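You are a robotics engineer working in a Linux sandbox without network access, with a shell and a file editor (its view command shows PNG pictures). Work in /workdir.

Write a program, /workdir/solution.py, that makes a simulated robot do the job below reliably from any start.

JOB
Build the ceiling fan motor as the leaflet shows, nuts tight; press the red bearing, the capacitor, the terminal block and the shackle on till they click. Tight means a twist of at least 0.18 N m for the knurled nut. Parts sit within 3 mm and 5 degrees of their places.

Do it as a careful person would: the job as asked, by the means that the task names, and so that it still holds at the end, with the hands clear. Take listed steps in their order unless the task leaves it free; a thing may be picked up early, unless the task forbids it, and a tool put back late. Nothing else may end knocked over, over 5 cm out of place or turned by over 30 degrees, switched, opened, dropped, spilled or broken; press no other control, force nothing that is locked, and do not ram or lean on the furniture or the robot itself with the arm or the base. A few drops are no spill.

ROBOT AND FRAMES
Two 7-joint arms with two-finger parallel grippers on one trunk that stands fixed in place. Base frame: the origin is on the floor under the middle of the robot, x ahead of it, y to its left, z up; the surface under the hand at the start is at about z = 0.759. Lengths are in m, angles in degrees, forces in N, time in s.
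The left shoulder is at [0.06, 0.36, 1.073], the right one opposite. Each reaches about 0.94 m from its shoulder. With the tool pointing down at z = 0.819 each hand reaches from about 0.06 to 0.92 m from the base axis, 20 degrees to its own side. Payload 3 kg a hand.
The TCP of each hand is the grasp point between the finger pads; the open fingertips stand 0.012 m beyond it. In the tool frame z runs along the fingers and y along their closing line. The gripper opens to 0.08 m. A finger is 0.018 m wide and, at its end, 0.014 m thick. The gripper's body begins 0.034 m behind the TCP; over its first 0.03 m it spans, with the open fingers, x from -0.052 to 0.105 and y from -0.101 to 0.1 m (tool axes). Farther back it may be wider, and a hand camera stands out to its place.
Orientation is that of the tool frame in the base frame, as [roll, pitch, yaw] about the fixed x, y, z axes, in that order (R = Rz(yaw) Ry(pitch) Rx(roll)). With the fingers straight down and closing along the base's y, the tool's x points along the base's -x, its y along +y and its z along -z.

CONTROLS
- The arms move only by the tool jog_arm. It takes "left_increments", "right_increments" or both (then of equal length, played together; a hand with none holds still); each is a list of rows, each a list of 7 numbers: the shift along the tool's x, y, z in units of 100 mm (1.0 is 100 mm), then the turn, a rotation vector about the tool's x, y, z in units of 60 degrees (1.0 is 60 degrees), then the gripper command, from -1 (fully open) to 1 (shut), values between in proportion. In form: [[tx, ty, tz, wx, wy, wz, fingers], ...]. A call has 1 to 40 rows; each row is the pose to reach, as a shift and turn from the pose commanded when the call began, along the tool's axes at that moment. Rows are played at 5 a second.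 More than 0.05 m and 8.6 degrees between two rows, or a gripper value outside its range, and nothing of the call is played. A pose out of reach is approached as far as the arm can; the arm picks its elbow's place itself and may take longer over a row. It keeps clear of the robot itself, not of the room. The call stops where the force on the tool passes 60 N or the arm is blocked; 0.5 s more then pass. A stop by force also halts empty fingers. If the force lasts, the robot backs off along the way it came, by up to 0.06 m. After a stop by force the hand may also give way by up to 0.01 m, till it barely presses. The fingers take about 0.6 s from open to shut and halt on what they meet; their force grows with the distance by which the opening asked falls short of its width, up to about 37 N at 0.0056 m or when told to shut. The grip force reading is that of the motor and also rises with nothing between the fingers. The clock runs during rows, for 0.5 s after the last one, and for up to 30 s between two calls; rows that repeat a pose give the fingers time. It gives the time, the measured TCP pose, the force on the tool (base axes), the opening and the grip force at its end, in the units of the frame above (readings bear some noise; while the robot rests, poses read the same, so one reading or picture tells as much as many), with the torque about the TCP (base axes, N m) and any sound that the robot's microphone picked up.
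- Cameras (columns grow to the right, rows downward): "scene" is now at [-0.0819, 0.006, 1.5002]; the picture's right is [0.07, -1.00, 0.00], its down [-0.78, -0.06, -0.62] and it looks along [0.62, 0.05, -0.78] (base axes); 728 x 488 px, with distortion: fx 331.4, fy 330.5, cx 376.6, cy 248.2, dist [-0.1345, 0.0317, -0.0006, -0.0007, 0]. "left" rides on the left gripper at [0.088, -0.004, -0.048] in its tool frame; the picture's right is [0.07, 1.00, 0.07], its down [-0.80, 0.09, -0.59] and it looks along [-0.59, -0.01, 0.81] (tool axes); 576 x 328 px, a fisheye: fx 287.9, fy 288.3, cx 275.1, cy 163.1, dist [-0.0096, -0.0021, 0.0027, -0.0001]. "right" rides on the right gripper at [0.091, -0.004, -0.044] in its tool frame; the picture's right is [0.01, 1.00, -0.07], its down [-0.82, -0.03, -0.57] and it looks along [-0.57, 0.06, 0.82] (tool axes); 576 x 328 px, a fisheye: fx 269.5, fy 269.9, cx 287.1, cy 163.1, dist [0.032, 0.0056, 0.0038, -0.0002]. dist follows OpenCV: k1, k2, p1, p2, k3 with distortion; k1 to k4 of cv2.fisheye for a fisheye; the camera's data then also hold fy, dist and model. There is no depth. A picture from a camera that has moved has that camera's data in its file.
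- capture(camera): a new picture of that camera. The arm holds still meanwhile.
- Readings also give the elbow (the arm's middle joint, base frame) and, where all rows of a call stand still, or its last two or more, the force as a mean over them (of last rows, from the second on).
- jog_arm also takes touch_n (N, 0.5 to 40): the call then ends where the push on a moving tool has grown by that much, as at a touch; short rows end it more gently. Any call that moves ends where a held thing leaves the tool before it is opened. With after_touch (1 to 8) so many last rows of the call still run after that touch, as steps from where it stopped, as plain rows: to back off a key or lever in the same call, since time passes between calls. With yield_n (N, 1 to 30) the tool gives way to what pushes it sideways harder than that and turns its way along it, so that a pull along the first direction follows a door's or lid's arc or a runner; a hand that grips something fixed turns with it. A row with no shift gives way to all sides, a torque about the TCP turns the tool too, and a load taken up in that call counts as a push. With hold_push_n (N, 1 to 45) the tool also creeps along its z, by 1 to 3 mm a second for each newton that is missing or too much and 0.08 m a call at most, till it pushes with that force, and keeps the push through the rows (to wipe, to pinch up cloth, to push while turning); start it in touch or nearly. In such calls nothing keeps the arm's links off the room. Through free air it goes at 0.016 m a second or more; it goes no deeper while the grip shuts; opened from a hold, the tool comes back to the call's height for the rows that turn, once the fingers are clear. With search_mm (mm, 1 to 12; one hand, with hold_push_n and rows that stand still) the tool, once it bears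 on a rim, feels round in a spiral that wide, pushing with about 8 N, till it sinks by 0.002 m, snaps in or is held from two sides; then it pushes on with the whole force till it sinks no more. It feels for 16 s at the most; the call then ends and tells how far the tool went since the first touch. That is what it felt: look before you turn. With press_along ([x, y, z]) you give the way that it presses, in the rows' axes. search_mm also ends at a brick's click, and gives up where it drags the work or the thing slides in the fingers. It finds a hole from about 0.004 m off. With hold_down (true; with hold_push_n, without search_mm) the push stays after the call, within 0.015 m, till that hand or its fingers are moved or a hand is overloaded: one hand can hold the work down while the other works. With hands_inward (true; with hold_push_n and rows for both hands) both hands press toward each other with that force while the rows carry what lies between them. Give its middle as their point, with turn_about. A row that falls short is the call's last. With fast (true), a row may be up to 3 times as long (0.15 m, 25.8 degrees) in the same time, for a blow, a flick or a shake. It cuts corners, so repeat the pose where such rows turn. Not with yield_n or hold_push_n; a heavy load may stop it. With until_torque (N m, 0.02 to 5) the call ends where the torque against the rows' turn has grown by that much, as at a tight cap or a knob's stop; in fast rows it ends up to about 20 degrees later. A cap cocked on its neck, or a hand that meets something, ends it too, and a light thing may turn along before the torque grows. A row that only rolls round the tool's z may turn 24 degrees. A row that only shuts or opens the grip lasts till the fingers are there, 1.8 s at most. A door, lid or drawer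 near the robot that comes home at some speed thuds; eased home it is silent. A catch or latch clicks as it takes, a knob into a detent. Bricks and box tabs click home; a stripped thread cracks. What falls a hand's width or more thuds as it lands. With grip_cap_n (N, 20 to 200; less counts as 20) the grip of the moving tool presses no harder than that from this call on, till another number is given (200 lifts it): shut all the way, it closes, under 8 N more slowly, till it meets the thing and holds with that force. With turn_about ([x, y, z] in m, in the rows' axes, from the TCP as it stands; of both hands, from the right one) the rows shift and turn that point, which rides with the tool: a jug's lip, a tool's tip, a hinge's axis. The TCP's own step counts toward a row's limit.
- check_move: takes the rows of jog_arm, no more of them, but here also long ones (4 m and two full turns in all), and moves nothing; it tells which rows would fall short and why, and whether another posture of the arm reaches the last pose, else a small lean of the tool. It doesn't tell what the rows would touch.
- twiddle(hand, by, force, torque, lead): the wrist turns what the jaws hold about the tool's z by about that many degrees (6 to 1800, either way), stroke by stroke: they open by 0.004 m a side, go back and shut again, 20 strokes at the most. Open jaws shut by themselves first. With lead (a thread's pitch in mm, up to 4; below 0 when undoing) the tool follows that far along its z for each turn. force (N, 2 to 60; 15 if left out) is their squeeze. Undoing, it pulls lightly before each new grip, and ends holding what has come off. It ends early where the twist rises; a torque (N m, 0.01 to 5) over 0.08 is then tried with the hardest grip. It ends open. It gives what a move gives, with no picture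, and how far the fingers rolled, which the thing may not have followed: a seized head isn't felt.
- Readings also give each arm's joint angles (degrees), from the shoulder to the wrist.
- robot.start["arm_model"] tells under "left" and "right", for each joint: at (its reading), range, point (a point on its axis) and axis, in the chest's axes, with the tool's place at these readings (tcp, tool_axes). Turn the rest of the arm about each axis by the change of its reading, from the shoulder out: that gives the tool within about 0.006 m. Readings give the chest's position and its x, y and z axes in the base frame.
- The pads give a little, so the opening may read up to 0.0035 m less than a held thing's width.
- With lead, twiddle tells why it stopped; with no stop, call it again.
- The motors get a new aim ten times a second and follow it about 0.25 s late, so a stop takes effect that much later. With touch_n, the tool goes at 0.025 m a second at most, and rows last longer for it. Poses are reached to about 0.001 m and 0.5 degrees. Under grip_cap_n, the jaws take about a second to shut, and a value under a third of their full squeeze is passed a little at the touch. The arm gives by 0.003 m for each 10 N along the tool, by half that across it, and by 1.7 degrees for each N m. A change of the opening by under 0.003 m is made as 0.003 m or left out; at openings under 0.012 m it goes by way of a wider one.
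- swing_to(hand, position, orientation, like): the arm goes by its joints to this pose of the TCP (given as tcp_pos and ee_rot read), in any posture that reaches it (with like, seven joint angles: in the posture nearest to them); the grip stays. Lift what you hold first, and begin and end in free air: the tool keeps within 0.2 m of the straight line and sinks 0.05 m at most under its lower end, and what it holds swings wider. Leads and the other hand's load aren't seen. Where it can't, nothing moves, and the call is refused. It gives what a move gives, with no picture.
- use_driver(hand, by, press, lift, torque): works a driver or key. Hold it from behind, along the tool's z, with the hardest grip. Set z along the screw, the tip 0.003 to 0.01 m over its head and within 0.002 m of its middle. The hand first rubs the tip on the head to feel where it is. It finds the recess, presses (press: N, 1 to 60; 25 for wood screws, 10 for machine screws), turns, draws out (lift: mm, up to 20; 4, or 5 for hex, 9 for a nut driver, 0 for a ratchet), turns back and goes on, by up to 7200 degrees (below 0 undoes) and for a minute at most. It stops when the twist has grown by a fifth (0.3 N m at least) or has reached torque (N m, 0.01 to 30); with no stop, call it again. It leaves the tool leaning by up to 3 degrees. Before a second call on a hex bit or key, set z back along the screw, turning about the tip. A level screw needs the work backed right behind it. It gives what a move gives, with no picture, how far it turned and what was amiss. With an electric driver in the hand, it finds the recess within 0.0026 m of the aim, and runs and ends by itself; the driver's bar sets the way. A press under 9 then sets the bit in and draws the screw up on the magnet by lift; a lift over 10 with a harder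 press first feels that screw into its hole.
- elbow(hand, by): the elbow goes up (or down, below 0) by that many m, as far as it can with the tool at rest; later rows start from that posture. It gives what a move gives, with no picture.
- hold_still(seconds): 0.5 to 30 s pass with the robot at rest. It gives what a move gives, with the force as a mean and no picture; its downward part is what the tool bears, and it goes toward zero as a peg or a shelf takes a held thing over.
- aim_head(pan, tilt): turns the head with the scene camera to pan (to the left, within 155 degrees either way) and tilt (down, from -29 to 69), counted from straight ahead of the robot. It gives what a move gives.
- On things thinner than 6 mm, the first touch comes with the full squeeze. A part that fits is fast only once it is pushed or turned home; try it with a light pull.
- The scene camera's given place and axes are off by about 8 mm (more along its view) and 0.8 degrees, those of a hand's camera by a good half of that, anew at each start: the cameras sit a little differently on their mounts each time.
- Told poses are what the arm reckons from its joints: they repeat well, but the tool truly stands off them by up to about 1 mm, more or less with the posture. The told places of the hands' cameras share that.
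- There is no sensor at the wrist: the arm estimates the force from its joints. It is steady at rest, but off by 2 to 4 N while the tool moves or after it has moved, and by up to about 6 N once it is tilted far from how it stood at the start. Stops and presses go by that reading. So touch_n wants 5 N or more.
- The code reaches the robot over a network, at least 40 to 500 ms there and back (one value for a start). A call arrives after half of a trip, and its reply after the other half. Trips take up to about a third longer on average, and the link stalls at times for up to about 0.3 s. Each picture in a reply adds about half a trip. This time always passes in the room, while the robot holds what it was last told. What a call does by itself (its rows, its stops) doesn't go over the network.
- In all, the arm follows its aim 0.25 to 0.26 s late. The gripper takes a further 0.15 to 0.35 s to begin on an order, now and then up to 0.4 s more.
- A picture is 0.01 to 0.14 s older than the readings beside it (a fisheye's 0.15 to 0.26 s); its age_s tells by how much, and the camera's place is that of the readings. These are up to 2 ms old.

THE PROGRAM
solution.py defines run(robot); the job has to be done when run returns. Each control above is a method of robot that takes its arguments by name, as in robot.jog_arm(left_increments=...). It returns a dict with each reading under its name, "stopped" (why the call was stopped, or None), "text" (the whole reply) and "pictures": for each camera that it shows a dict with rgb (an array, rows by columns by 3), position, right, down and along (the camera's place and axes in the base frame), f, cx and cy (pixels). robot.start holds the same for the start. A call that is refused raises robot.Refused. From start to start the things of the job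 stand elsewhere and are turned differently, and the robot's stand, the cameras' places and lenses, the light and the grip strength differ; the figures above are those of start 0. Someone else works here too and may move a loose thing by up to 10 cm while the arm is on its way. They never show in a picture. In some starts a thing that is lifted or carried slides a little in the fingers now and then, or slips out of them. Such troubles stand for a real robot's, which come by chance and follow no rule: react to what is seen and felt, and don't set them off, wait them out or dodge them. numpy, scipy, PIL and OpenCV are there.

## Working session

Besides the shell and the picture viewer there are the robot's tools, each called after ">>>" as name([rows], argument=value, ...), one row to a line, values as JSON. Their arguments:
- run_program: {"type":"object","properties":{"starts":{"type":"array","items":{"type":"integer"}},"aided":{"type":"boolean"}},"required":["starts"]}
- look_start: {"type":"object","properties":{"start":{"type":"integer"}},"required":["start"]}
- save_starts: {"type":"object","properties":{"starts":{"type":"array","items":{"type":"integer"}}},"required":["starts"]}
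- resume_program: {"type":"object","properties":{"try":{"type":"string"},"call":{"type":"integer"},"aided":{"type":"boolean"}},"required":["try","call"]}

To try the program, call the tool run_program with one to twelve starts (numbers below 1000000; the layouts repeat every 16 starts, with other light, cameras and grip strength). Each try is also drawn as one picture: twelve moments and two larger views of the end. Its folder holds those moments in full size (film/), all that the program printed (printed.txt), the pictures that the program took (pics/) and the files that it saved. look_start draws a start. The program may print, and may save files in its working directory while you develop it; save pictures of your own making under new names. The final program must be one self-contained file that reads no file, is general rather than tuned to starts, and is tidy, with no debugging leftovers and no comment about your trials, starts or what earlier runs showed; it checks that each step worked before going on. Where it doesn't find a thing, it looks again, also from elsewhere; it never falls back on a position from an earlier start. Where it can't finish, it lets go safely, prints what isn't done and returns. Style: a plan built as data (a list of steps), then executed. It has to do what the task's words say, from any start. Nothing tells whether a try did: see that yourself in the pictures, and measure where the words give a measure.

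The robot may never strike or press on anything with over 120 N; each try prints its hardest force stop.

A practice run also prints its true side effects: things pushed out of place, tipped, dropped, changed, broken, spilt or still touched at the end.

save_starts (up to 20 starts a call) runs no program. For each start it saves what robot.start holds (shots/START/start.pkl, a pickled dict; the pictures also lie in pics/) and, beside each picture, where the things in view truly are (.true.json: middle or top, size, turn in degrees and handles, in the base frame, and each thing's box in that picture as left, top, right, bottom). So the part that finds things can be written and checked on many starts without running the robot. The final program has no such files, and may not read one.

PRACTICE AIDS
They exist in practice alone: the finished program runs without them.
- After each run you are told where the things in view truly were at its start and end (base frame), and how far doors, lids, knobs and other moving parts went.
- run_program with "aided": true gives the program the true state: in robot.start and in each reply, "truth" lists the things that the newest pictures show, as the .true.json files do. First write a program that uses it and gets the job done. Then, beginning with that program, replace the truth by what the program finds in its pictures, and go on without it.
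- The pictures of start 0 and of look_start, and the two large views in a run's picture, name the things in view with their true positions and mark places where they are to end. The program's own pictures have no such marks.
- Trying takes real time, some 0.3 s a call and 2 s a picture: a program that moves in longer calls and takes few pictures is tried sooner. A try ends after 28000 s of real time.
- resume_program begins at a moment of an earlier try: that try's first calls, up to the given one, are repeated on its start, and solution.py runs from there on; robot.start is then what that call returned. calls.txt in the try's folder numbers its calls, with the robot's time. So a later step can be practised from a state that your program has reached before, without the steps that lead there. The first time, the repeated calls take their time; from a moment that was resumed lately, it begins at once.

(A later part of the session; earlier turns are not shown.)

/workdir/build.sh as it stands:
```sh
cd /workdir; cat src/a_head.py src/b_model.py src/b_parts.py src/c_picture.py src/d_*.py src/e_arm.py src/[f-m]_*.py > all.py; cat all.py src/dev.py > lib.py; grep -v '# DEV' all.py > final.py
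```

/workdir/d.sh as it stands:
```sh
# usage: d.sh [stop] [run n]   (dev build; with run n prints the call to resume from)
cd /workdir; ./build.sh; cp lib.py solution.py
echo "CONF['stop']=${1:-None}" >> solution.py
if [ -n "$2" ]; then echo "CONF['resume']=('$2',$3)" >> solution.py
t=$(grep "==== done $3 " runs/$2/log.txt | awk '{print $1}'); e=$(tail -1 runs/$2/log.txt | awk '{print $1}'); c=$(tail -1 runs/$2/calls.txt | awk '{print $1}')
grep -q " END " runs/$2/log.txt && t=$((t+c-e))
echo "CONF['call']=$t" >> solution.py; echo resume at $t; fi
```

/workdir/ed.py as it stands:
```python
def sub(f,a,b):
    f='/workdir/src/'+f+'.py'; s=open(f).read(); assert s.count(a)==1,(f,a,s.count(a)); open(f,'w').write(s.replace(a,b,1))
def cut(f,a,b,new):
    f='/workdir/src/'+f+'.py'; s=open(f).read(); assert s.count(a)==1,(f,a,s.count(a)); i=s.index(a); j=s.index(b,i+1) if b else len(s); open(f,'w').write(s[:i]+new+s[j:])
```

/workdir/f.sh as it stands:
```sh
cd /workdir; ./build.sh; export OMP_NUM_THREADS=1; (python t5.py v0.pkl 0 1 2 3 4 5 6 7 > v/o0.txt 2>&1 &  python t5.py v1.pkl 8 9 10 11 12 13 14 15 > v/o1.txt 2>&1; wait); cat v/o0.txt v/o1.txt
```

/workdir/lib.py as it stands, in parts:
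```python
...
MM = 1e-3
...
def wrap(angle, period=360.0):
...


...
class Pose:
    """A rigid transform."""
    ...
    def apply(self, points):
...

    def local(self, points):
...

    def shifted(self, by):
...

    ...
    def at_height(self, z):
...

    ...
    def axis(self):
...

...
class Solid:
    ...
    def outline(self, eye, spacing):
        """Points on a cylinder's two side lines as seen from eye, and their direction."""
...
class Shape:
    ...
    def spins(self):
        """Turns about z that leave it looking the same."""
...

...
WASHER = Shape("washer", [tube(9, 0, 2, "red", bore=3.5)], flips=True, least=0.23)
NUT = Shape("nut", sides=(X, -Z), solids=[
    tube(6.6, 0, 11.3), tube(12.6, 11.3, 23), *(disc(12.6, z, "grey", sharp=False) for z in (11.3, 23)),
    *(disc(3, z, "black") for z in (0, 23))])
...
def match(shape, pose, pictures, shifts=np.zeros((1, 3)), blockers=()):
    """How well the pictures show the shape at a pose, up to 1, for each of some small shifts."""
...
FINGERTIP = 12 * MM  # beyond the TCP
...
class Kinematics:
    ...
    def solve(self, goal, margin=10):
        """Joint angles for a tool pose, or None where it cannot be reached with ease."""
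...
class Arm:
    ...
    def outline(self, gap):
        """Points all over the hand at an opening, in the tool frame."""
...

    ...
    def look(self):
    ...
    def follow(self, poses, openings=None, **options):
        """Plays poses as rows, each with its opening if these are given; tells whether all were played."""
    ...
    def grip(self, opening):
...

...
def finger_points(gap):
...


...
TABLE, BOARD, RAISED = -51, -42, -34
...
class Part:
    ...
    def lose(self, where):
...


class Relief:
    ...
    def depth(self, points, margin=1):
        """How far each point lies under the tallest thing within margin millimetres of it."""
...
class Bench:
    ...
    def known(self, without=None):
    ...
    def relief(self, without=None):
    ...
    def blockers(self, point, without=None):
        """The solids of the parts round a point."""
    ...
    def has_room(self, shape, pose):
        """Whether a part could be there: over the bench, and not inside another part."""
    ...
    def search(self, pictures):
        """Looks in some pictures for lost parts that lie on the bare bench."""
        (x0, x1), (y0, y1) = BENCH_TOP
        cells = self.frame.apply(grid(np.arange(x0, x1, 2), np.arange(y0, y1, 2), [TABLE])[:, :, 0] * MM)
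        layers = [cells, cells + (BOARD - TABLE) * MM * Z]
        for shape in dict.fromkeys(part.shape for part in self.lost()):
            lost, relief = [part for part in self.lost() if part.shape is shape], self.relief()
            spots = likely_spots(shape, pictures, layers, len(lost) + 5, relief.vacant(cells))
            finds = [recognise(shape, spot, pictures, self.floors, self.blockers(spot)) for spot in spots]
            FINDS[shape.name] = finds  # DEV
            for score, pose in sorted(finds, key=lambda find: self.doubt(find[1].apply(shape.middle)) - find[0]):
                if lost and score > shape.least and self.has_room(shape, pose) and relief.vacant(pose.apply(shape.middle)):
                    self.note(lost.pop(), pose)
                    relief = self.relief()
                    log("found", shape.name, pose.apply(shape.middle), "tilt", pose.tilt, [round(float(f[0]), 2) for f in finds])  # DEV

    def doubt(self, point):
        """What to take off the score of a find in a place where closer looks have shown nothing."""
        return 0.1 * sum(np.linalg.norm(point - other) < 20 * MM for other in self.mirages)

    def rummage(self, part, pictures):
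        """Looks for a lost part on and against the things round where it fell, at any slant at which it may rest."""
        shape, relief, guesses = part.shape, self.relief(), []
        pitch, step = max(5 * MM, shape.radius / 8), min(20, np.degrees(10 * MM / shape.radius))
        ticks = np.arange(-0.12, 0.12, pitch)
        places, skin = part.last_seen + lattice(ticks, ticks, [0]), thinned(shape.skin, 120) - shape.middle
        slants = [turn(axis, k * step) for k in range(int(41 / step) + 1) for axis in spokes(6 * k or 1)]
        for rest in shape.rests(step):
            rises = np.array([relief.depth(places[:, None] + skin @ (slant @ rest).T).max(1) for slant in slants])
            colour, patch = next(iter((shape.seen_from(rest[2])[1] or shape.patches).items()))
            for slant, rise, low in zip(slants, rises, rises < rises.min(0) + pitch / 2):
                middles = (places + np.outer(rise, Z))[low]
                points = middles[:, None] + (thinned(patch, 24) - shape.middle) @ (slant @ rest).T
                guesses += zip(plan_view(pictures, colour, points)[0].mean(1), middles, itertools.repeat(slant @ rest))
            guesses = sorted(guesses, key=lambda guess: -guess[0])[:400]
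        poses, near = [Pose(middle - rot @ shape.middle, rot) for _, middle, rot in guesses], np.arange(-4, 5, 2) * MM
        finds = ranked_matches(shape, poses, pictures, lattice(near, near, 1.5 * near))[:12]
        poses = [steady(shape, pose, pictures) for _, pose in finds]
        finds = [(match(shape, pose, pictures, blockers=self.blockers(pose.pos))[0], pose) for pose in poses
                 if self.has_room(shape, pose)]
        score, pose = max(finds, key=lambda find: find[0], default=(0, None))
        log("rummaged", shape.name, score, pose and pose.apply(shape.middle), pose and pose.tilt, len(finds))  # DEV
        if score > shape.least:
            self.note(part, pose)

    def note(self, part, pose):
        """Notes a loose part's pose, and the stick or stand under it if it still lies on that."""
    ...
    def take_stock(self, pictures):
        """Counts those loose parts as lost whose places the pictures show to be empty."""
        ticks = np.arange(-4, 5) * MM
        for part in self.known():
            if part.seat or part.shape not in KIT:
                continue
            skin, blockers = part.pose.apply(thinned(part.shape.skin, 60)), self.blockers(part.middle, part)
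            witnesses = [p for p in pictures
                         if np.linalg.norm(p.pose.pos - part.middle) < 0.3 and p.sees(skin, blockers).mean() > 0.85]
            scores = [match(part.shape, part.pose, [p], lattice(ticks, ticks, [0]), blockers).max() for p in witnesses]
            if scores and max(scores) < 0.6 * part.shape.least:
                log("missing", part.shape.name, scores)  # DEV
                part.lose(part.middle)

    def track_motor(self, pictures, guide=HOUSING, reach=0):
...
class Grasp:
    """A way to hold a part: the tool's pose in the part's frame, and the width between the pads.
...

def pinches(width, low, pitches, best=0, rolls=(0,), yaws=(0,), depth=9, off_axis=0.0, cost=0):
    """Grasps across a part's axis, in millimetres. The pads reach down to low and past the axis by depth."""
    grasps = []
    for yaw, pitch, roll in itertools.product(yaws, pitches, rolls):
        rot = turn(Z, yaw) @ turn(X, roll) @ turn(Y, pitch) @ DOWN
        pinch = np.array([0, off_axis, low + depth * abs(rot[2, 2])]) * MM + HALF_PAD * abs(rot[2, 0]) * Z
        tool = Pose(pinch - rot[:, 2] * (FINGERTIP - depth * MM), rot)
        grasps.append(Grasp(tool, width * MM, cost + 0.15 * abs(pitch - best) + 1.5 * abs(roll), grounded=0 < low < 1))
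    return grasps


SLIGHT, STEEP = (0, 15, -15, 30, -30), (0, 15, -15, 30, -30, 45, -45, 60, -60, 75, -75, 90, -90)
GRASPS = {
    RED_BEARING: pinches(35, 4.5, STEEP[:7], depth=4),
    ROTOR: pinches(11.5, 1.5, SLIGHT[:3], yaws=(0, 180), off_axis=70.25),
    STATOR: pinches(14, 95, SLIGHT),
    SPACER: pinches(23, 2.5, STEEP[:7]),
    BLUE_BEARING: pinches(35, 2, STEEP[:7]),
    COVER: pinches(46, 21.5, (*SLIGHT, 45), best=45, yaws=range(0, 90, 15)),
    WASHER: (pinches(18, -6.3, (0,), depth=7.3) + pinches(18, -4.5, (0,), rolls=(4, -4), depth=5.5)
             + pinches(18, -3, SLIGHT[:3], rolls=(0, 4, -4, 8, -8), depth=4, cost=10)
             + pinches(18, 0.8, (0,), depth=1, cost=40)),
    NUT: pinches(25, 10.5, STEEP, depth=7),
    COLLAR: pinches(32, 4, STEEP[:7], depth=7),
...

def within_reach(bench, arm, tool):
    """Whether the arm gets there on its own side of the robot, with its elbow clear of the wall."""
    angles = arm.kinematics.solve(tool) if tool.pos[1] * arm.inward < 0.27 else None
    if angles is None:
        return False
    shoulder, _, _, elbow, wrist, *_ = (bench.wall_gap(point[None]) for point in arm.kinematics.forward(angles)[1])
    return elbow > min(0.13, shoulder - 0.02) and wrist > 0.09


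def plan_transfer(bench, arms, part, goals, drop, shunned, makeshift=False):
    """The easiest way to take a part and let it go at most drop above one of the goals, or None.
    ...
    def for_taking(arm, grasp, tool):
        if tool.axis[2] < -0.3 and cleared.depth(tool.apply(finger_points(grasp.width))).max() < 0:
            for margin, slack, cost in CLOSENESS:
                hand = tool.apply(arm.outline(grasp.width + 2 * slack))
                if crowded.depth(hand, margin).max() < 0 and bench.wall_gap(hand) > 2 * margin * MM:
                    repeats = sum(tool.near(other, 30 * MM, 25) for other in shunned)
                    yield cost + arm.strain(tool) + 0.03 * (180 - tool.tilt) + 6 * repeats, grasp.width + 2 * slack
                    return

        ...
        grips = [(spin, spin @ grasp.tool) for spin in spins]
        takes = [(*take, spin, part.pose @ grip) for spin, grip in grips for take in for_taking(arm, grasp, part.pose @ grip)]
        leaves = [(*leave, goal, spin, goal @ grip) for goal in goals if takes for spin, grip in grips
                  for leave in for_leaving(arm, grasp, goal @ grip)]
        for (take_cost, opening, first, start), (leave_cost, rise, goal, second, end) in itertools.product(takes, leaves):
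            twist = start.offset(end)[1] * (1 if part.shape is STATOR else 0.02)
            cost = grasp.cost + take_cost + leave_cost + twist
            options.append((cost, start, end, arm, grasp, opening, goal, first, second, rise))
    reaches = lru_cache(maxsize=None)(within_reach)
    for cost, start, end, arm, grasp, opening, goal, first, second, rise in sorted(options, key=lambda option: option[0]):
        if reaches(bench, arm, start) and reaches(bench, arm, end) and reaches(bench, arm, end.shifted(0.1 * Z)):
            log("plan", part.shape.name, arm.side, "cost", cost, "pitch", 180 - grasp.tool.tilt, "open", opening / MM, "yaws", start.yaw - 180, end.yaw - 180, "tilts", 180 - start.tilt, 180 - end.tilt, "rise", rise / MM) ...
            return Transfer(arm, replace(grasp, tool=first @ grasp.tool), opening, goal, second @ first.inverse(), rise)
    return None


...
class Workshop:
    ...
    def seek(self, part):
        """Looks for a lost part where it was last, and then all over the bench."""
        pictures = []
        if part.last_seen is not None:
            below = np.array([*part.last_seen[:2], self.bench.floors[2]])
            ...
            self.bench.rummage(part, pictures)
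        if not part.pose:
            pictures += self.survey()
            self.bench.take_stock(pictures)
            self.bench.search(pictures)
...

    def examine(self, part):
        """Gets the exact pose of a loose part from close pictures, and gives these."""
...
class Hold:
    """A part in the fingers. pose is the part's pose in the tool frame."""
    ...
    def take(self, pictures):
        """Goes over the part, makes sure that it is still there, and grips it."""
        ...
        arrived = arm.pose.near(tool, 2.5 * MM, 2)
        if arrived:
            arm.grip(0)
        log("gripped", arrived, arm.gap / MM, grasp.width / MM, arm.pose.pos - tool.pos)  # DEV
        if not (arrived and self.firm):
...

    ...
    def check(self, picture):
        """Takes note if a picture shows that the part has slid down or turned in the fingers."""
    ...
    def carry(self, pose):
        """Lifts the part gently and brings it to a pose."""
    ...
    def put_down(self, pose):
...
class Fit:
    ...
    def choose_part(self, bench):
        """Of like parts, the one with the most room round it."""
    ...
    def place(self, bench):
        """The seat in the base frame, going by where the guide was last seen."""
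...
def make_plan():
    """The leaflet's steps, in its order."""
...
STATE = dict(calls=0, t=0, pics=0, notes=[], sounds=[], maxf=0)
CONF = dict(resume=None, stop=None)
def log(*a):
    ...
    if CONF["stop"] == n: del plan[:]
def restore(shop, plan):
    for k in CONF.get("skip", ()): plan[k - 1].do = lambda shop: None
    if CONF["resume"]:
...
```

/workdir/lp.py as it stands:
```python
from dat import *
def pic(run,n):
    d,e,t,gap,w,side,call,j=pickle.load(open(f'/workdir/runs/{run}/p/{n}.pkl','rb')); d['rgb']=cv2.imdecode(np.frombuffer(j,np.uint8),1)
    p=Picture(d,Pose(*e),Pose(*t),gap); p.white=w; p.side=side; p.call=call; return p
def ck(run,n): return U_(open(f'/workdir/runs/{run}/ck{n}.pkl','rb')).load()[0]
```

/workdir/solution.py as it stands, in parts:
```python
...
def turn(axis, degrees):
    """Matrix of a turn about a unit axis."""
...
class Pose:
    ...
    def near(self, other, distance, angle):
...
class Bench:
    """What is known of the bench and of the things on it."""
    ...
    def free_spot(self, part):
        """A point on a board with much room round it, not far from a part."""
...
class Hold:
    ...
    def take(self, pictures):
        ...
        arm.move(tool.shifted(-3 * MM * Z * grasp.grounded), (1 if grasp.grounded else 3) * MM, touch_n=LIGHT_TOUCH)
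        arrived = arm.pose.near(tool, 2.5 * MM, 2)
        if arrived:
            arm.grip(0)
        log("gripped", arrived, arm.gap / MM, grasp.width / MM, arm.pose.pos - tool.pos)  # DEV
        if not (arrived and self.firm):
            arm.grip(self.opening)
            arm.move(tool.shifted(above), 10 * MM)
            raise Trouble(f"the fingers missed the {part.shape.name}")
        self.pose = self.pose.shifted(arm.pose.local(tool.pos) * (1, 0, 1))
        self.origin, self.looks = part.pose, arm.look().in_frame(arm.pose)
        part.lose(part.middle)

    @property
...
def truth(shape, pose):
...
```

View /workdir/v/a.png

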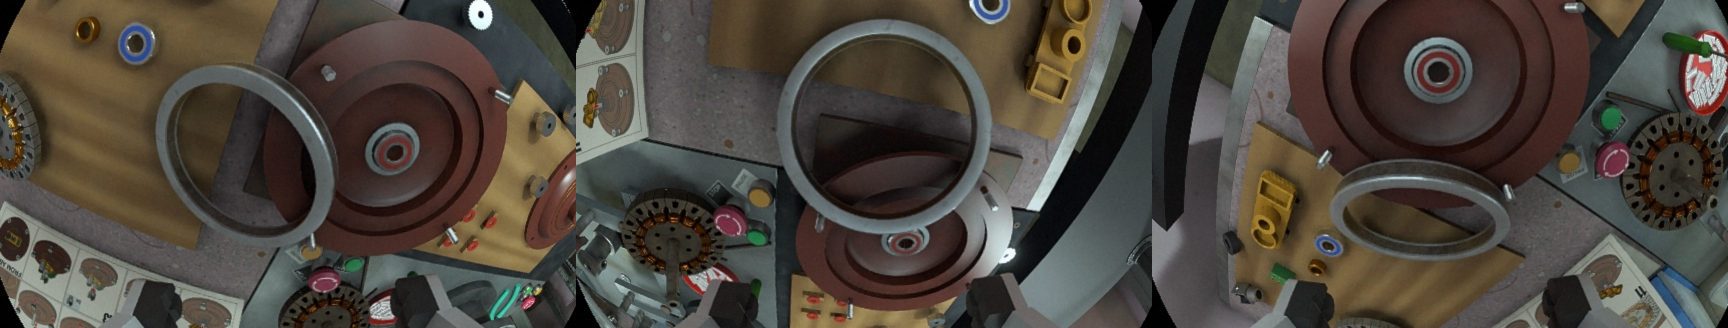

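```bash
cd /workdir && cat > t45.py <<'E'
from lp import *
run='038_start24'
shop=ck(run,9); b=shop.bench; b.mirages=[]
part=[p for p in b.parts if p.shape is WASHER and not p.seat][1]
part.pose=Pose(np.array([502.6,324.7,763.5])*MM,b.frame.rot)
f=make_plan()[9]; f.part=part; goal=f.place(b); print(f.name,goal.pos)
g=GRASPS[WASHER][-1]; arm=shop.arms[1]; R=b.relief(part)
for sp in WASHER.spins[::4]:
    t=part.pose@sp@g.tool; e=goal@sp@g.tool
    print(round(sp.yaw),within_reach(b,arm,t),within_reach(b,arm,e),within_reach(b,arm,e.shifted(.1*Z)),[round(R.depth(e.apply(arm.outline(.025)),m).max()*1000,1) for m in (6,3,1)], round(b.relief().depth(t.apply(arm.outline(.035)),6).max()*1000,1))
E
python t45.py
```

```text
put on washer 3 [0.50200702 0.12703567 0.81353994]
0 False True True [np.float64(10.9), np.float64(10.9), np.float64(10.9)] -0.8
40 False True True [np.float64(33.2), np.float64(33.1), np.float64(31.1)] -0.8
80 False True True [np.float64(10.9), np.float64(10.9), np.float64(10.9)] -0.8
120 False False False [np.float64(43.4), np.float64(43.4), np.float64(43.4)] -0.8
160 False True True [np.float64(10.9), np.float64(10.9), np.float64(10.9)] -0.8
-160 False True True [np.float64(10.9), np.float64(7.9), np.float64(4.9)] -0.8
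-120 False True True [np.float64(7.9), np.float64(4.9), np.float64(1.9)] -0.8
-80 False True True [np.float64(10.9), np.float64(10.9), np.float64(10.9)] -0.8
-40 False True True [np.float64(43.4), np.float64(43.4), np.float64(43.4)] -0.8
```

```bash
cd /workdir && cat >> t45.py <<'E'
k=arm.kinematics; print(k.limits.T)
for z in (763.5,772,790):
  for xy in ((502.6,324.7),(521,257),(450,272),(400,220),(350,150),(600,200)):
    t=Pose(np.array([*xy,z])*MM,b.frame.rot)@g.tool
    a=k.solve(t,margin=-100); print(z,xy,None if a is None else a.round(), within_reach(b,arm,t))
E
python t45.py | tail -20
```

```text
[[-164.  -99. -164.    6. -164.  -33. -209.]
 [ 164.   99.  164.  174.  164.  179.  119.]]
763.5 (502.6, 324.7) [  5.  21.   0. 146.  -0.  13.   4.] False
763.5 (521, 257) [ 13.  23.   0. 141.  -0.  16.  12.] True
763.5 (450, 272) [ 13.  17.   0. 154.  -0.   9.  12.] False
763.5 (400, 220) [ 22.  15.   0. 160.  -0.   6.  22.] False
763.5 (350, 150) [ 36.  14.   0. 161.  -0.   5.  35.] False
763.5 (600, 200) [ 16.  32.   0. 123.  -0.  25.  16.] True
772 (502.6, 324.7) [  5.  19.   0. 147.  -0.  14.   4.] False
772 (521, 257) [ 13.  22.   0. 141.  -0.  17.  12.] True
772 (450, 272) [ 13.  15.   0. 155.  -0.  10.  12.] False
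772 (400, 220) [ 22.  13.   0. 160.  -0.   7.  22.] False
772 (350, 150) [ 36.  12.   0. 162.  -0.   6.  35.] False
772 (600, 200) [ 16.  31.   0. 123.  -0.  26.  16.] True
790 (502.6, 324.7) [  5.  16.   0. 147.  -0.  17.   4.] True
790 (521, 257) [ 13.  19.   0. 142.  -0.  19.  12.] True
790 (450, 272) [ 13.  12.   0. 155.  -0.  13.  12.] False
790 (400, 220) [ 22.   9.   0. 161.  -0.  10.  22.] False
790 (350, 150) [ 36.   8.   0. 163.  -0.  10.  35.] False
790 (600, 200) [ 16.  28.   0. 124.  -0.  28.  16.] True
```

```bash
cd /workdir && cat > e1.py <<'E'
from ed import *
sub('g_grasp','''def pinches(width, low, pitches, best=0, rolls=(0,), yaws=(0,), depth=9, off_axis=0.0, cost=0):''','''def pinches(width, low, pitches, best=0, rolls=(0,), yaws=(0,), depth=9, off_axis=0.0, cost=0):''')
sub('g_grasp','''        tool = Pose(pinch - rot[:, 2] * (FINGERTIP - depth * MM), rot)
        grasps.append(Grasp(tool, width * MM, cost + 0.15 * abs(pitch - best) + 1.5 * abs(roll), grounded=0 < low < 1))
''','''        toward_low_corner = 7 * MM * np.sign(pitch) * grounded
        tool = Pose(pinch + rot @ (toward_low_corner, 0, depth * MM - FINGERTIP), rot)
        tool = tool.shifted(-toward_low_corner * rot[2, 0] * Z)
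        grasps.append(Grasp(tool, width * MM, cost + 0.15 * abs(pitch - best) + 1.5 * abs(roll), grounded))
''')
sub('g_grasp','''past the axis by depth."""
    grasps = []''','''past the axis by depth."""
    grasps, grounded = [], 0 < low < 1''')
cut('g_grasp','    WASHER: (pinches','    NUT: pinches','''    WASHER: (pinches(18, -6.3, SLIGHT[:3], depth=6) + pinches(18, -4.5, SLIGHT[:3], rolls=(4, -4), depth=5)
             + pinches(18, -3, SLIGHT[:3], rolls=(0, 4, -4, 8, -8), depth=4, cost=10)
             + pinches(18, 0.8, SLIGHT[:3], depth=1, cost=40)),
''')
sub('i_hold','''        if arrived:
            arm.grip(0)
''','''        if arrived and grasp.grounded:
            arm.follow([arm.pose.shifted(0.2 * MM * Z)] * 10, list(np.linspace(self.opening, grasp.width - 6 * MM, 10)))
        if arrived and arm.gap > grasp.width - 4 * MM:
            arm.grip(0)
''')
sub('h_shop','''            if not part.pose:
                self.seek(part)
            shape, blockers''','''            was_at = part.middle if part.pose else part.last_seen
            if not part.pose:
                self.seek(part)
            shape, blockers''')
sub('h_shop','''                part.lose(part.middle)
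            self.bench.search''','''                part.lose(was_at)
            self.bench.search''')
sub('f_bench','''        finds = [(match(shape, pose, pictures, blockers=self.blockers(pose.pos))[0], pose) for pose in poses
                 if self.has_room(shape, pose)]
''','''        finds = [(match(shape, pose, pictures, blockers=self.blockers(pose.pos))[0] - self.doubt(shape, pose), pose)
                 for pose in poses if self.has_room(shape, pose)]
''')
sub('f_bench','self.doubt(find[1].apply(shape.middle)) - find[0]','self.doubt(shape, find[1]) - find[0]')
sub('f_bench','def doubt(self, point):','def doubt(self, shape, pose):')
sub('f_bench','np.linalg.norm(point - other) < 20 * MM for other in self.mirages','np.linalg.norm(pose.apply(shape.middle) - other) < 20 * MM for other in self.mirages')
sub('dev','''def restore(shop, plan):
''','''class WasherTrial:
    name = "washer trial"
    def do(self, shop):
        bench = shop.bench
        for k in range(14):
            part = [p for p in bench.parts if p.shape is WASHER][k // 7]
            try:
                pictures = shop.examine(part)
                flat = bench.frame.local(part.pose.pos)[2] < -38 * MM
                keep = GRASPS[WASHER]
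                if flat: GRASPS[WASHER] = keep[-3:][:1] if k % 2 else keep[-2:]
                spot = bench.frame.apply(np.array([85 - 5 * (k % 7), 260 - 30 * (k // 7), BOARD]) * MM)
                transfer = plan_transfer(bench, shop.arms, part, [Pose(spot)], 8 * MM, [])
                GRASPS[WASHER] = keep
                if not transfer: log("TRIAL no plan", k); continue
                hold = Hold(shop, part, transfer); hold.take(pictures)
                hold.carry(Pose(spot + 0.08 * Z) @ transfer.spin); hold.check(hold.arm.look())
                hold.put_down(transfer.goal @ transfer.spin)
                log("TRIAL ok", k, flat, 180 - transfer.grasp.tool.tilt)
            except Trouble as t: log("TRIAL failed", k, t)
def restore(shop, plan):
    t = STATE["robot"].start.get("truth")
    t = t["things"] if isinstance(t, dict) else t or []
    for xy in CONF.get("trial", ()):
        if any(x["name"] == "rotor ring" and np.linalg.norm(np.array(x["centre"][:2]) - xy) < 0.003 for x in t): return shop, [plan[0], WasherTrial()]
''')
E
PYTHONPATH=. python e1.py; ./build.sh; cat > t46.py <<'E'
from lp import *
for g in GRASPS[WASHER][:3]+GRASPS[WASHER][-3:]:
    P=g.tool.apply(finger_points(.018)); i=P[:,2].argmin(); print(round(180-g.tool.tilt),(P[i]*1000).round(1),g.grounded)
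for s in (16,17,24):
    shop=ck(f'038_start{s}',1); b=shop.bench; b.mirages=[]
    b.parts=[p for p in b.parts if p.shape.name!='upper cover']
    for p in b.known():
        if p.shape is WASHER: b.note(p,Pose(p.pose.pos,b.frame.rot) if p.pose.tilt<10 else p.pose)
    for k in range(4):
        f=make_plan()[7+k]; p=f.choose_part(b); t=plan_transfer(b,shop.arms,p,[f.place(b)],12*MM,[])
        p.seat=f.seat; p.pose=f.place(b)
for s in (3,6,7,9):
    shop=ck(f'037_start{s}',1); b=shop.bench; b.mirages=[]; print(s, round(b.frame.yaw))
    b.parts=[p for p in b.parts if p.shape.name!='upper cover']
    for p in b.known():
        if p.shape is WASHER: b.note(p,Pose(p.pose.pos,b.frame.rot).at_height(b.floors[2]))
    for k in range(4):
        f=make_plan()[7+k]; p=f.choose_part(b); t=plan_transfer(b,shop.arms,p,[f.place(b)],12*MM,[])
        if not t: print('NONE')
        p.seat=f.seat; p.pose=f.place(b)
E
V=1 python t46.py | sed 's/   0    0 p0 plan washer//'
```

```text
0 [  9.  -23.   -6.3] False
15 [  7.1 -23.   -6.3] False
15 [ -7.1 -23.   -6.3] False
0 [  9.  -23.    0.8] True
15 [  1.7 -23.    0.8] True
15 [ -1.7 -23.    0.8] True
 left cost 17.62 pitch 0.00 open 35.00 yaws -5.31 -15.31 tilts 0.00 0.00 rise 0.00
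 left cost 1.44 pitch 0.00 open 35.00 yaws -5.31 -15.31 tilts 0.00 0.00 rise 0.00
 left cost 45.85 pitch 0.00 open 35.00 yaws -55.31 -55.31 tilts 0.00 0.00 rise 0.00
 left cost 20.85 pitch 0.00 open 29.00 yaws -5.31 -25.31 tilts 0.00 0.00 rise 0.00
 left cost 18.82 pitch 0.00 open 29.00 yaws -1.74 -1.74 tilts 0.00 0.00 rise 0.00
 left cost 12.30 pitch 0.00 open 29.00 yaws -1.74 -1.74 tilts 0.00 0.00 rise 0.00
 left cost 14.97 pitch 0.00 open 29.00 yaws -1.74 -1.74 tilts 0.00 0.00 rise 0.00
 left cost 12.90 pitch 0.00 open 29.00 yaws -1.74 -11.74 tilts 0.00 0.00 rise 0.00
 left cost 8.76 pitch 0.00 open 29.00 yaws -0.82 -10.82 tilts 0.00 0.00 rise 0.00
 left cost 39.70 pitch 15.51 open 25.00 yaws -1.89 -11.89 tilts 15.51 15.51 rise 0.00
 right cost 36.84 pitch 0.00 open 25.00 yaws -0.82 -340.82 tilts 0.00 0.00 rise 0.00
 left cost 8.89 pitch 15.00 open 29.00 yaws -0.82 -20.82 tilts 15.00 15.00 rise 0.00
3 3
 left cost 9.20 pitch 15.00 open 35.00 yaws -356.85 -6.85 tilts 15.00 15.00 rise 0.00
 right cost 13.43 pitch 15.00 open 35.00 yaws -356.85 -356.85 tilts 15.00 15.00 rise 0.00
 left cost 11.59 pitch 15.00 open 29.00 yaws -356.85 -356.85 tilts 15.00 15.00 rise 0.00
 left cost 3.26 pitch 0.00 open 35.00 yaws -356.85 -26.85 tilts 0.00 0.00 rise 0.00
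6 5
 left cost 18.89 pitch 15.51 open 29.00 yaws -355.65 -15.65 tilts 15.51 15.51 rise 0.00
 right cost 17.11 pitch 15.00 open 29.00 yaws -354.58 -354.58 tilts 15.00 15.00 rise 0.00
 left cost 4.04 pitch 15.00 open 35.00 yaws -354.58 -4.58 tilts 15.00 15.00 rise 0.00
 left cost 4.94 pitch 15.00 open 35.00 yaws -354.58 -24.58 tilts 15.00 15.00 rise 0.00
7 -2
 right cost 38.00 pitch 16.96 open 29.00 yaws -0.07 -0.07 tilts 16.96 16.96 rise 0.00
 left cost 6.26 pitch 0.00 open 29.00 yaws -2.21 -22.21 tilts 0.00 0.00 rise 0.00
 left cost 4.03 pitch 0.00 open 35.00 yaws -2.21 -12.21 tilts 0.00 0.00 rise 0.00
 left cost 7.08 pitch 15.00 open 35.00 yaws -2.21 -22.21 tilts 15.00 15.00 rise 0.00
9 -6
 left cost 16.47 pitch 0.00 open 29.00 yaws -5.74 -15.74 tilts 0.00 0.00 rise 0.00
 left cost 7.66 pitch 0.00 open 29.00 yaws -5.74 -5.74 tilts 0.00 0.00 rise 0.00
 right cost 30.24 pitch 15.51 open 29.00 yaws -4.67 -344.67 tilts 15.51 15.51 rise 0.00
 left cost 34.95 pitch 8.00 open 35.00 yaws -185.74 -115.74 tilts 8.00 8.00 rise 0.00
```

```bash
cd /workdir && cat > e1.py <<'E'
from ed import *
sub('g_grasp','''        if tool.axis[2] < -0.3 and cleared.depth(tool.apply(finger_points(grasp.width))).max() < 0:
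''','''        clearance = -cleared.depth(tool.apply(finger_points(grasp.width))).max() if tool.axis[2] < -0.3 else 0
        if 0 < clearance < (2.5 * MM if grasp.grounded else np.inf):
''')
sub('g_grasp','def within_reach(bench, arm, tool):','def within_reach(bench, arm, tool, margin=10):')
sub('g_grasp','arm.kinematics.solve(tool) if','arm.kinematics.solve(tool, margin) if')
sub('g_grasp','''    reaches = lru_cache(maxsize=None)(within_reach)
''','''    reaches, margin = lru_cache(maxsize=None)(within_reach), 2 if part.shape is WASHER else 10
''')
sub('g_grasp','reaches(bench, arm, start) and','reaches(bench, arm, start, margin) and')
E
PYTHONPATH=. python e1.py; ./build.sh; sed -i 's/if p.shape is WASHER: b.note(p,Pose(p.pose.pos,b.frame.rot) if p.pose.tilt<10 else p.pose)/if p.shape is WASHER: b.note(p,Pose(p.pose.pos,b.frame.rot).at_height(b.floors[2]))/' t46.py; V=1 python t46.py | sed 's/   0    0 p0 plan washer//; s/ tilts.*//' | tail -32 | paste - - - - | cut -c1-260
```

```text
 left cost 7.62 pitch 0.00 open 35.00 yaws -5.31 -15.31	 left cost 1.44 pitch 0.00 open 35.00 yaws -5.31 -15.31	 left cost 36.60 pitch 16.96 open 29.00 yaws -7.45 -7.45	 left cost 10.85 pitch 0.00 open 29.00 yaws -5.31 -25.31
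 left cost 18.82 pitch 0.00 open 29.00 yaws -1.74 -1.74	 left cost 12.30 pitch 0.00 open 29.00 yaws -1.74 -1.74	 left cost 14.97 pitch 0.00 open 29.00 yaws -1.74 -1.74	 left cost 12.90 pitch 0.00 open 29.00 yaws -1.74 -11.74
 left cost 8.76 pitch 0.00 open 29.00 yaws -0.82 -10.82	 left cost 25.74 pitch 16.96 open 35.00 yaws -2.95 -2.95	 left cost 20.77 pitch 0.00 open 25.00 yaws -0.82 -0.82	 left cost 6.10 pitch 0.00 open 29.00 yaws -0.82 -20.82
3 3	 left cost 6.36 pitch 0.00 open 35.00 yaws -356.85 -16.85	 right cost 13.43 pitch 15.00 open 35.00 yaws -356.85 -356.85	 left cost 11.59 pitch 15.00 open 29.00 yaws -356.85 -356.85
 left cost 3.26 pitch 0.00 open 35.00 yaws -356.85 -26.85	6 5	 left cost 18.89 pitch 15.51 open 29.00 yaws -355.65 -15.65	 right cost 17.11 pitch 15.00 open 29.00 yaws -354.58 -354.58
 left cost 1.20 pitch 0.00 open 35.00 yaws -354.58 -4.58	 left cost 2.10 pitch 0.00 open 35.00 yaws -354.58 -24.58	7 -2	 right cost 38.00 pitch 16.96 open 29.00 yaws -0.07 -0.07
 left cost 6.26 pitch 0.00 open 29.00 yaws -2.21 -22.21	 left cost 4.03 pitch 0.00 open 35.00 yaws -2.21 -12.21	 left cost 4.25 pitch 0.00 open 35.00 yaws -2.21 -22.21	9 -6
 left cost 16.47 pitch 0.00 open 29.00 yaws -5.74 -15.74	 left cost 7.66 pitch 0.00 open 29.00 yaws -5.74 -5.74	 right cost 30.24 pitch 15.51 open 29.00 yaws -4.67 -344.67	 left cost 34.95 pitch 8.00 open 35.00 yaws -185.74 -115.74
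```

```bash
cd /workdir && sh f.sh | cut -c1-170
```

```text
 0 rot*79/08 sta*38/06 bra*50/40 blu*73/25 upp*74/04 was****45/15 col*67/33 car*61/07 red*60/13 nut****63/19 cap*45/14 ter?51/28 sha?44/40 44s
 1 rot*70/09 sta*36/06 bra*67/32 blu*73/11 upp*73/05 was****42/11 col*44/22 car*57/06 red*56/12 nut****54/23 cap*35/11 ter*46/18 sha?28/27 45s
 2 rot*76/10 sta*39/05 bra*46/35 blu*75/23 upp*59/05 was****37/19 col*70/44 car*64/06 red*69/10 nut~***56/23 cap?42/42 ter?55/23 sha?44/33 43s
 3 rot*82/13 sta*38/06 bra*64/42 blu*77/18 upp*57/05 was****44/18 col*63/25 car*65/06 red*60/12 nut***~54/25 cap*41/41 ter?53/28 sha?40/25 47s
 4 rot*74/11 sta*33/07 bra*64/42 blu*78/20 upp~67/02 was****48/13 col*68/23 car*62/08 red*52/14 nut****58/22 cap?58/18 ter?57/22 sha?40/35 44s
 5 rot*76/09 sta*28/06 bra*65/44 blu*75/10 upp*63/06 was~*~~35/22 col*63/24 car*60/06 red*61/08 nut**~*49/48 cap*30/12 ter?49/19 sha?41/27 45s
 6 rot*79/11 sta*40/05 bra*51/31 blu*76/18 upp*47/05 was~*~*37/16 col*69/38 car*63/05 red*58/10 nut-***27/20 cap?50/50 ter?55/17 sha?46/38 42s
 7 rot*75/13 sta*33/05 bra*48/37 blu*73/22 upp*67/04 was****38/19 col*66/22 car*55/09 red*58/14 nut****55/18 cap*37/37 ter*48/24 sha*39/23 43s
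 8 rot~72/14 sta*34/07 bra*57/47 blu*77/22 upp*70/05 was~***45/20 col*57/21 car*59/07 red*67/13 nut****62/23 cap?47/12 ter?53/17 sha?43/26 41s
 9 rot*79/09 sta*38/06 bra*53/39 blu*75/21 upp*67/06 was****53/17 col*70/27 car*59/05 red*61/16 nut****56/15 cap*51/51 ter?60/27 sha?46/30 43s
10 rot*71/11 sta*29/07 bra*65/28 blu*71/23 upp*65/03 was***x38/21 col*58/25 car*56/15 red*57/39 nut****37/25 cap?56/56 ter?46/46 sha?38/23 39s
11 rot*77/15 sta*41/09 bra*76/34 blu*77/18 upp*75/05 was****50/15 col*71/22 car*62/09 red*66/12 nut***~48/25 cap*52/52 ter?51/25 sha?45/31 43s
12 rot*75/11 sta*37/07 bra*63/41 blu*74/25 upp*57/04 was****47/20 col*68/27 car*52/07 red*66/12 nut****35/22 cap?47/40 ter?55/29 sha?43/29 44s
13 rot*76/13 sta*31/07 bra*43/38 blu*71/22 upp*65/05 was****55/09 col*61/36 car*50/05 red*46/14 nut****48/16 cap?36/35 ter?47/18 sha?34/32 43s
14 rot*71/12 sta*30/08 bra*58/32 blu*74/19 upp*73/05 was~~*~52/18 col*66/29 car*56/06 red*65/15 nut****54/27 cap?52/12 ter?53/21 sha?44/27 42s
15 rot*77/16 sta*34/06 bra*62/37 blu*74/00 upp*53/05 was****43/17 col*74/24 car*57/06 red*64/15 nut****50/28 cap?25/12 ter?49/23 sha?47/23 42s
```

```bash
cd /workdir && cat > t46.py <<'E'
from lp import *
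import lib,glob
for r in sys.argv[1:]:
    shop=ck(r,7); b=shop.bench; b.mirages=[]; out=[]
    for p in b.known():
        if p.shape is WASHER: b.note(p,Pose(p.pose.pos,b.frame.rot).at_height(b.floors[2]))
    for k in range(4):
        f=make_plan()[7+k]; p=f.choose_part(b); t=plan_transfer(b,shop.arms,p,[f.place(b)],12*MM,[])
        xy=(b.frame.local(p.middle)*1000).round()[:2].astype(int).tolist()
        if t:
            g=t.grasp.tool; low=g.apply([0,0,FINGERTIP])[2]*1000
            out.append('%s %s yaw%d pit%d roll%d low%.1f op%d rise%d'%(xy,t.arm.side[0],round(wrap(g.yaw-180)),round(np.degrees(np.arcsin(g.rot[2,0]))),round(np.degrees(np.arcsin(g.rot[2,1]))),low,t.opening*1000+.1,t.rise*1000))
        else: out.append('%s NONE'%xy)
        p.seat=f.seat; p.pose=f.place(b)
    print(r[9:],' | '.join(out),flush=True)
E
export OMP_NUM_THREADS=1; python t46.py 037_start{1,2,3,4,5,6} > /tmp/a.txt & python t46.py 037_start{8,10,11,15} 038_start{16,24} > /tmp/b.txt; wait; cat /tmp/a.txt /tmp/b.txt
```

```text
1 [84, 220] l yaw0 pit15 roll0 low-4.0 op29 rise10 | [92, 176] l yaw0 pit0 roll0 low-6.3 op29 rise9 | [40, 215] l yaw0 pit0 roll0 low-6.3 op29 rise9 | [40, 173] l yaw0 pit0 roll-4 low-3.0 op29 rise9
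2 [86, 180] l yaw0 pit15 roll0 low-4.0 op35 rise9 | [35, 181] l yaw0 pit0 roll-4 low-4.5 op29 rise9 | [77, 228] l yaw0 pit0 roll0 low-6.3 op35 rise9 | [33, 226] l yaw0 pit15 roll0 low-4.0 op29 rise10
3 [39, 210] l yaw0 pit0 roll0 low-6.3 op35 rise9 | [38, 161] l yaw-50 pit0 roll0 low0.8 op35 rise5 | [90, 160] l yaw0 pit15 roll0 low-4.0 op29 rise9 | [90, 205] l yaw0 pit0 roll0 low-6.3 op35 rise9
4 [84, 197] l yaw0 pit0 roll-4 low-4.5 op35 rise10 | [36, 200] l yaw0 pit0 roll-4 low-4.5 op35 rise10 | [84, 149] l yaw-1 pit15 roll-4 low-2.2 op25 rise11 | [41, 146] l yaw-100 pit0 roll0 low0.8 op35 rise11
5 [95, 212] l yaw0 pit0 roll0 low-6.3 op29 rise9 | [42, 208] l yaw0 pit15 roll0 low-4.0 op29 rise9 | [96, 166] l yaw0 pit15 roll0 low-4.0 op35 rise10 | [54, 164] r yaw40 pit0 roll0 low0.8 op35 rise1
6 [79, 153] l yaw9 pit15 roll-4 low-0.7 op29 rise6 | [39, 151] l yaw-60 pit0 roll0 low0.8 op35 rise2 | [77, 200] l yaw0 pit0 roll0 low-6.3 op35 rise9 | [37, 198] l yaw0 pit0 roll-4 low-4.5 op35 rise11
8 [84, 197] l yaw0 pit0 roll-4 low-4.5 op29 rise9 | [79, 150] l yaw9 pit15 roll-4 low-0.7 op35 rise5 | [38, 159] l yaw-70 pit0 roll0 low0.8 op35 rise11 | [42, 199] l yaw0 pit0 roll-4 low-4.5 op29 rise9
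10 [44, 198] l yaw0 pit0 roll-4 low-4.5 op35 rise9 | [92, 202] l yaw0 pit15 roll0 low-4.0 op29 rise9 | [85, 155] l yaw-1 pit15 roll-4 low-2.2 op35 rise11 | [41, 149] l yaw-80 pit0 roll0 low0.8 op35 rise11
11 [78, 160] l yaw-1 pit15 roll-4 low-2.2 op25 rise10 | [31, 167] l yaw0 pit0 roll-8 low-3.0 op29 rise7 | [73, 212] l yaw0 pit0 roll0 low-6.3 op35 rise8 | [29, 211] l yaw0 pit0 roll0 low-6.3 op29 rise11
15 [73, 219] l yaw0 pit15 roll0 low-4.0 op29 rise10 | [33, 220] l yaw0 pit15 roll0 low-4.0 op29 rise9 | [33, 175] l yaw0 pit0 roll-4 low-4.5 op29 rise9 | [71, 175] l yaw0 pit0 roll-4 low-4.5 op29 rise11
16 [27, 208] l yaw0 pit15 roll0 low-4.0 op35 rise10 | [20, 159] l yaw-50 pit0 roll0 low0.8 op35 rise5 | [68, 162] l yaw-70 pit0 roll0 low0.8 op35 rise11 | [75, 205] l yaw0 pit0 roll0 low-6.3 op29 rise9
24 [82, 197] l yaw0 pit0 roll0 low-6.3 op29 rise8 | [77, 151] l yaw-2 pit15 roll-8 low-0.7 op35 rise6 | [35, 159] l yaw-70 pit0 roll0 low0.8 op35 rise10 | [39, 199] l yaw0 pit0 roll-4 low-4.5 op29 rise6
```

```bash
cd /workdir && cat > e1.py <<'E'
from ed import *
sub('i_hold','''        arrived = arm.pose.near(tool, 2.5 * MM, 2)
        if arrived and grasp.grounded:
            arm.follow([arm.pose.shifted(0.2 * MM * Z)] * 10, list(np.linspace(self.opening, grasp.width - 6 * MM, 10)))
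        if arrived and arm.gap > grasp.width - 4 * MM:
''','''        arrived = arm.pose.near(tool, 2.5 * MM, 2)
        if arrived and CONF.get("exact"):  # DEV
            for _ in range(6):  # DEV
                if abs(arm.pose.pos[2] - tool.pos[2]) < 0.25 * MM: break  # DEV
                arm.follow([tool.shifted(2 * MM * Z)] * 2 + [tool] * 2)  # DEV
        log("  down", arm.pose.pos - tool.pos, arm.force * MM, arm.stopped and "touch")  # DEV
        if arrived and (grasp.grounded or CONF.get("exact")):
            openings = list(np.arange(grasp.width - 3.5 * MM, self.opening, 3.5 * MM)[::-1]) + [grasp.width - 3.5 * MM] * 3
            arm.follow([arm.pose.shifted(0.2 * MM * Z) if grasp.grounded else arm.aim] * len(openings), openings)
            log("  shut", arm.pose.pos - tool.pos, arm.force * MM, arm.gap / MM, arm.reply[arm.side + "_grip_force"])  # DEV
        if arrived and arm.gap > grasp.width - 3 * MM and not CONF.get("light"):
''')
cut('dev','class WasherTrial','def restore','''class WasherTrial:
    name = "washer trial"
    def do(self, shop):
        bench = shop.bench
        seed = int(bench.frame.pos[0] * 1e5)
        for k in range(10):
            part = [p for p in bench.parts if p.shape is WASHER][k % 4]
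            try:
                pictures = shop.examine(part)
                flat = bench.frame.local(part.pose.pos)[2] < -38 * MM
                h = (-0.2, 0.2, 0.6, 1.0)[(k + seed) % 4]
                CONF["light"], CONF["exact"] = bool((seed // 4 + k // 2) % 2), not flat
                if flat: GRASPS[WASHER] = pinches(18, 0.8, (0,) if k % 2 or k > 7 else (15, -15), depth=1)
                else:
                    GRASPS[WASHER] = [replace(g, grounded=False) for g in pinches(18, h, (0,), depth=1, yaws=(-70, -90, -110, 70, 90, 110))]
                    bench.parts = [p for p in bench.parts if p.shape.name != "stick" or np.linalg.norm(p.pose.pos - part.pose.pos) > 0.01]
                WASHER.spins = [Pose(rot=turn(Z, yaw)) for yaw in range(0, 360, 10 if flat else 360)]
                spot = bench.free_spot(part)
                transfer = plan_transfer(bench, shop.arms, part, [Pose(spot, turn(Z, y)) for y in (0, 60, -60)], 8 * MM, [])
                if not transfer: log("TRIAL no plan", k); continue
                what = "flat pitch %.0f" % (180 - transfer.grasp.tool.tilt) if flat else "stick h %.1f" % h
                what += " light" if CONF["light"] else " hard"
                log("TRIAL", what, "tilt", part.pose.tilt, truth(WASHER, part.pose))
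                hold = Hold(shop, part, transfer); hold.take(pictures)
                hold.carry(transfer.goal.shifted(0.05 * Z) @ transfer.spin); hold.check(hold.arm.look())
                gap = hold.arm.gap
                hold.put_down(transfer.goal @ transfer.spin)
                log("RESULT ok", what, gap / MM)
            except Trouble as t: log("RESULT failed", locals().get("what"), t)
''')
sub('dev','''    for xy in CONF.get("trial", ()):''','''    if CONF.get("trial") == "all": return shop, [plan[0], WasherTrial()]
    for xy in CONF.get("trial", ()):''')
E
PYTHONPATH=. python e1.py; ./d.sh None; echo "CONF['trial']='all'; CONF['tries']=1" >> solution.py; python -c "import solution"
```

```text
(no output)
```

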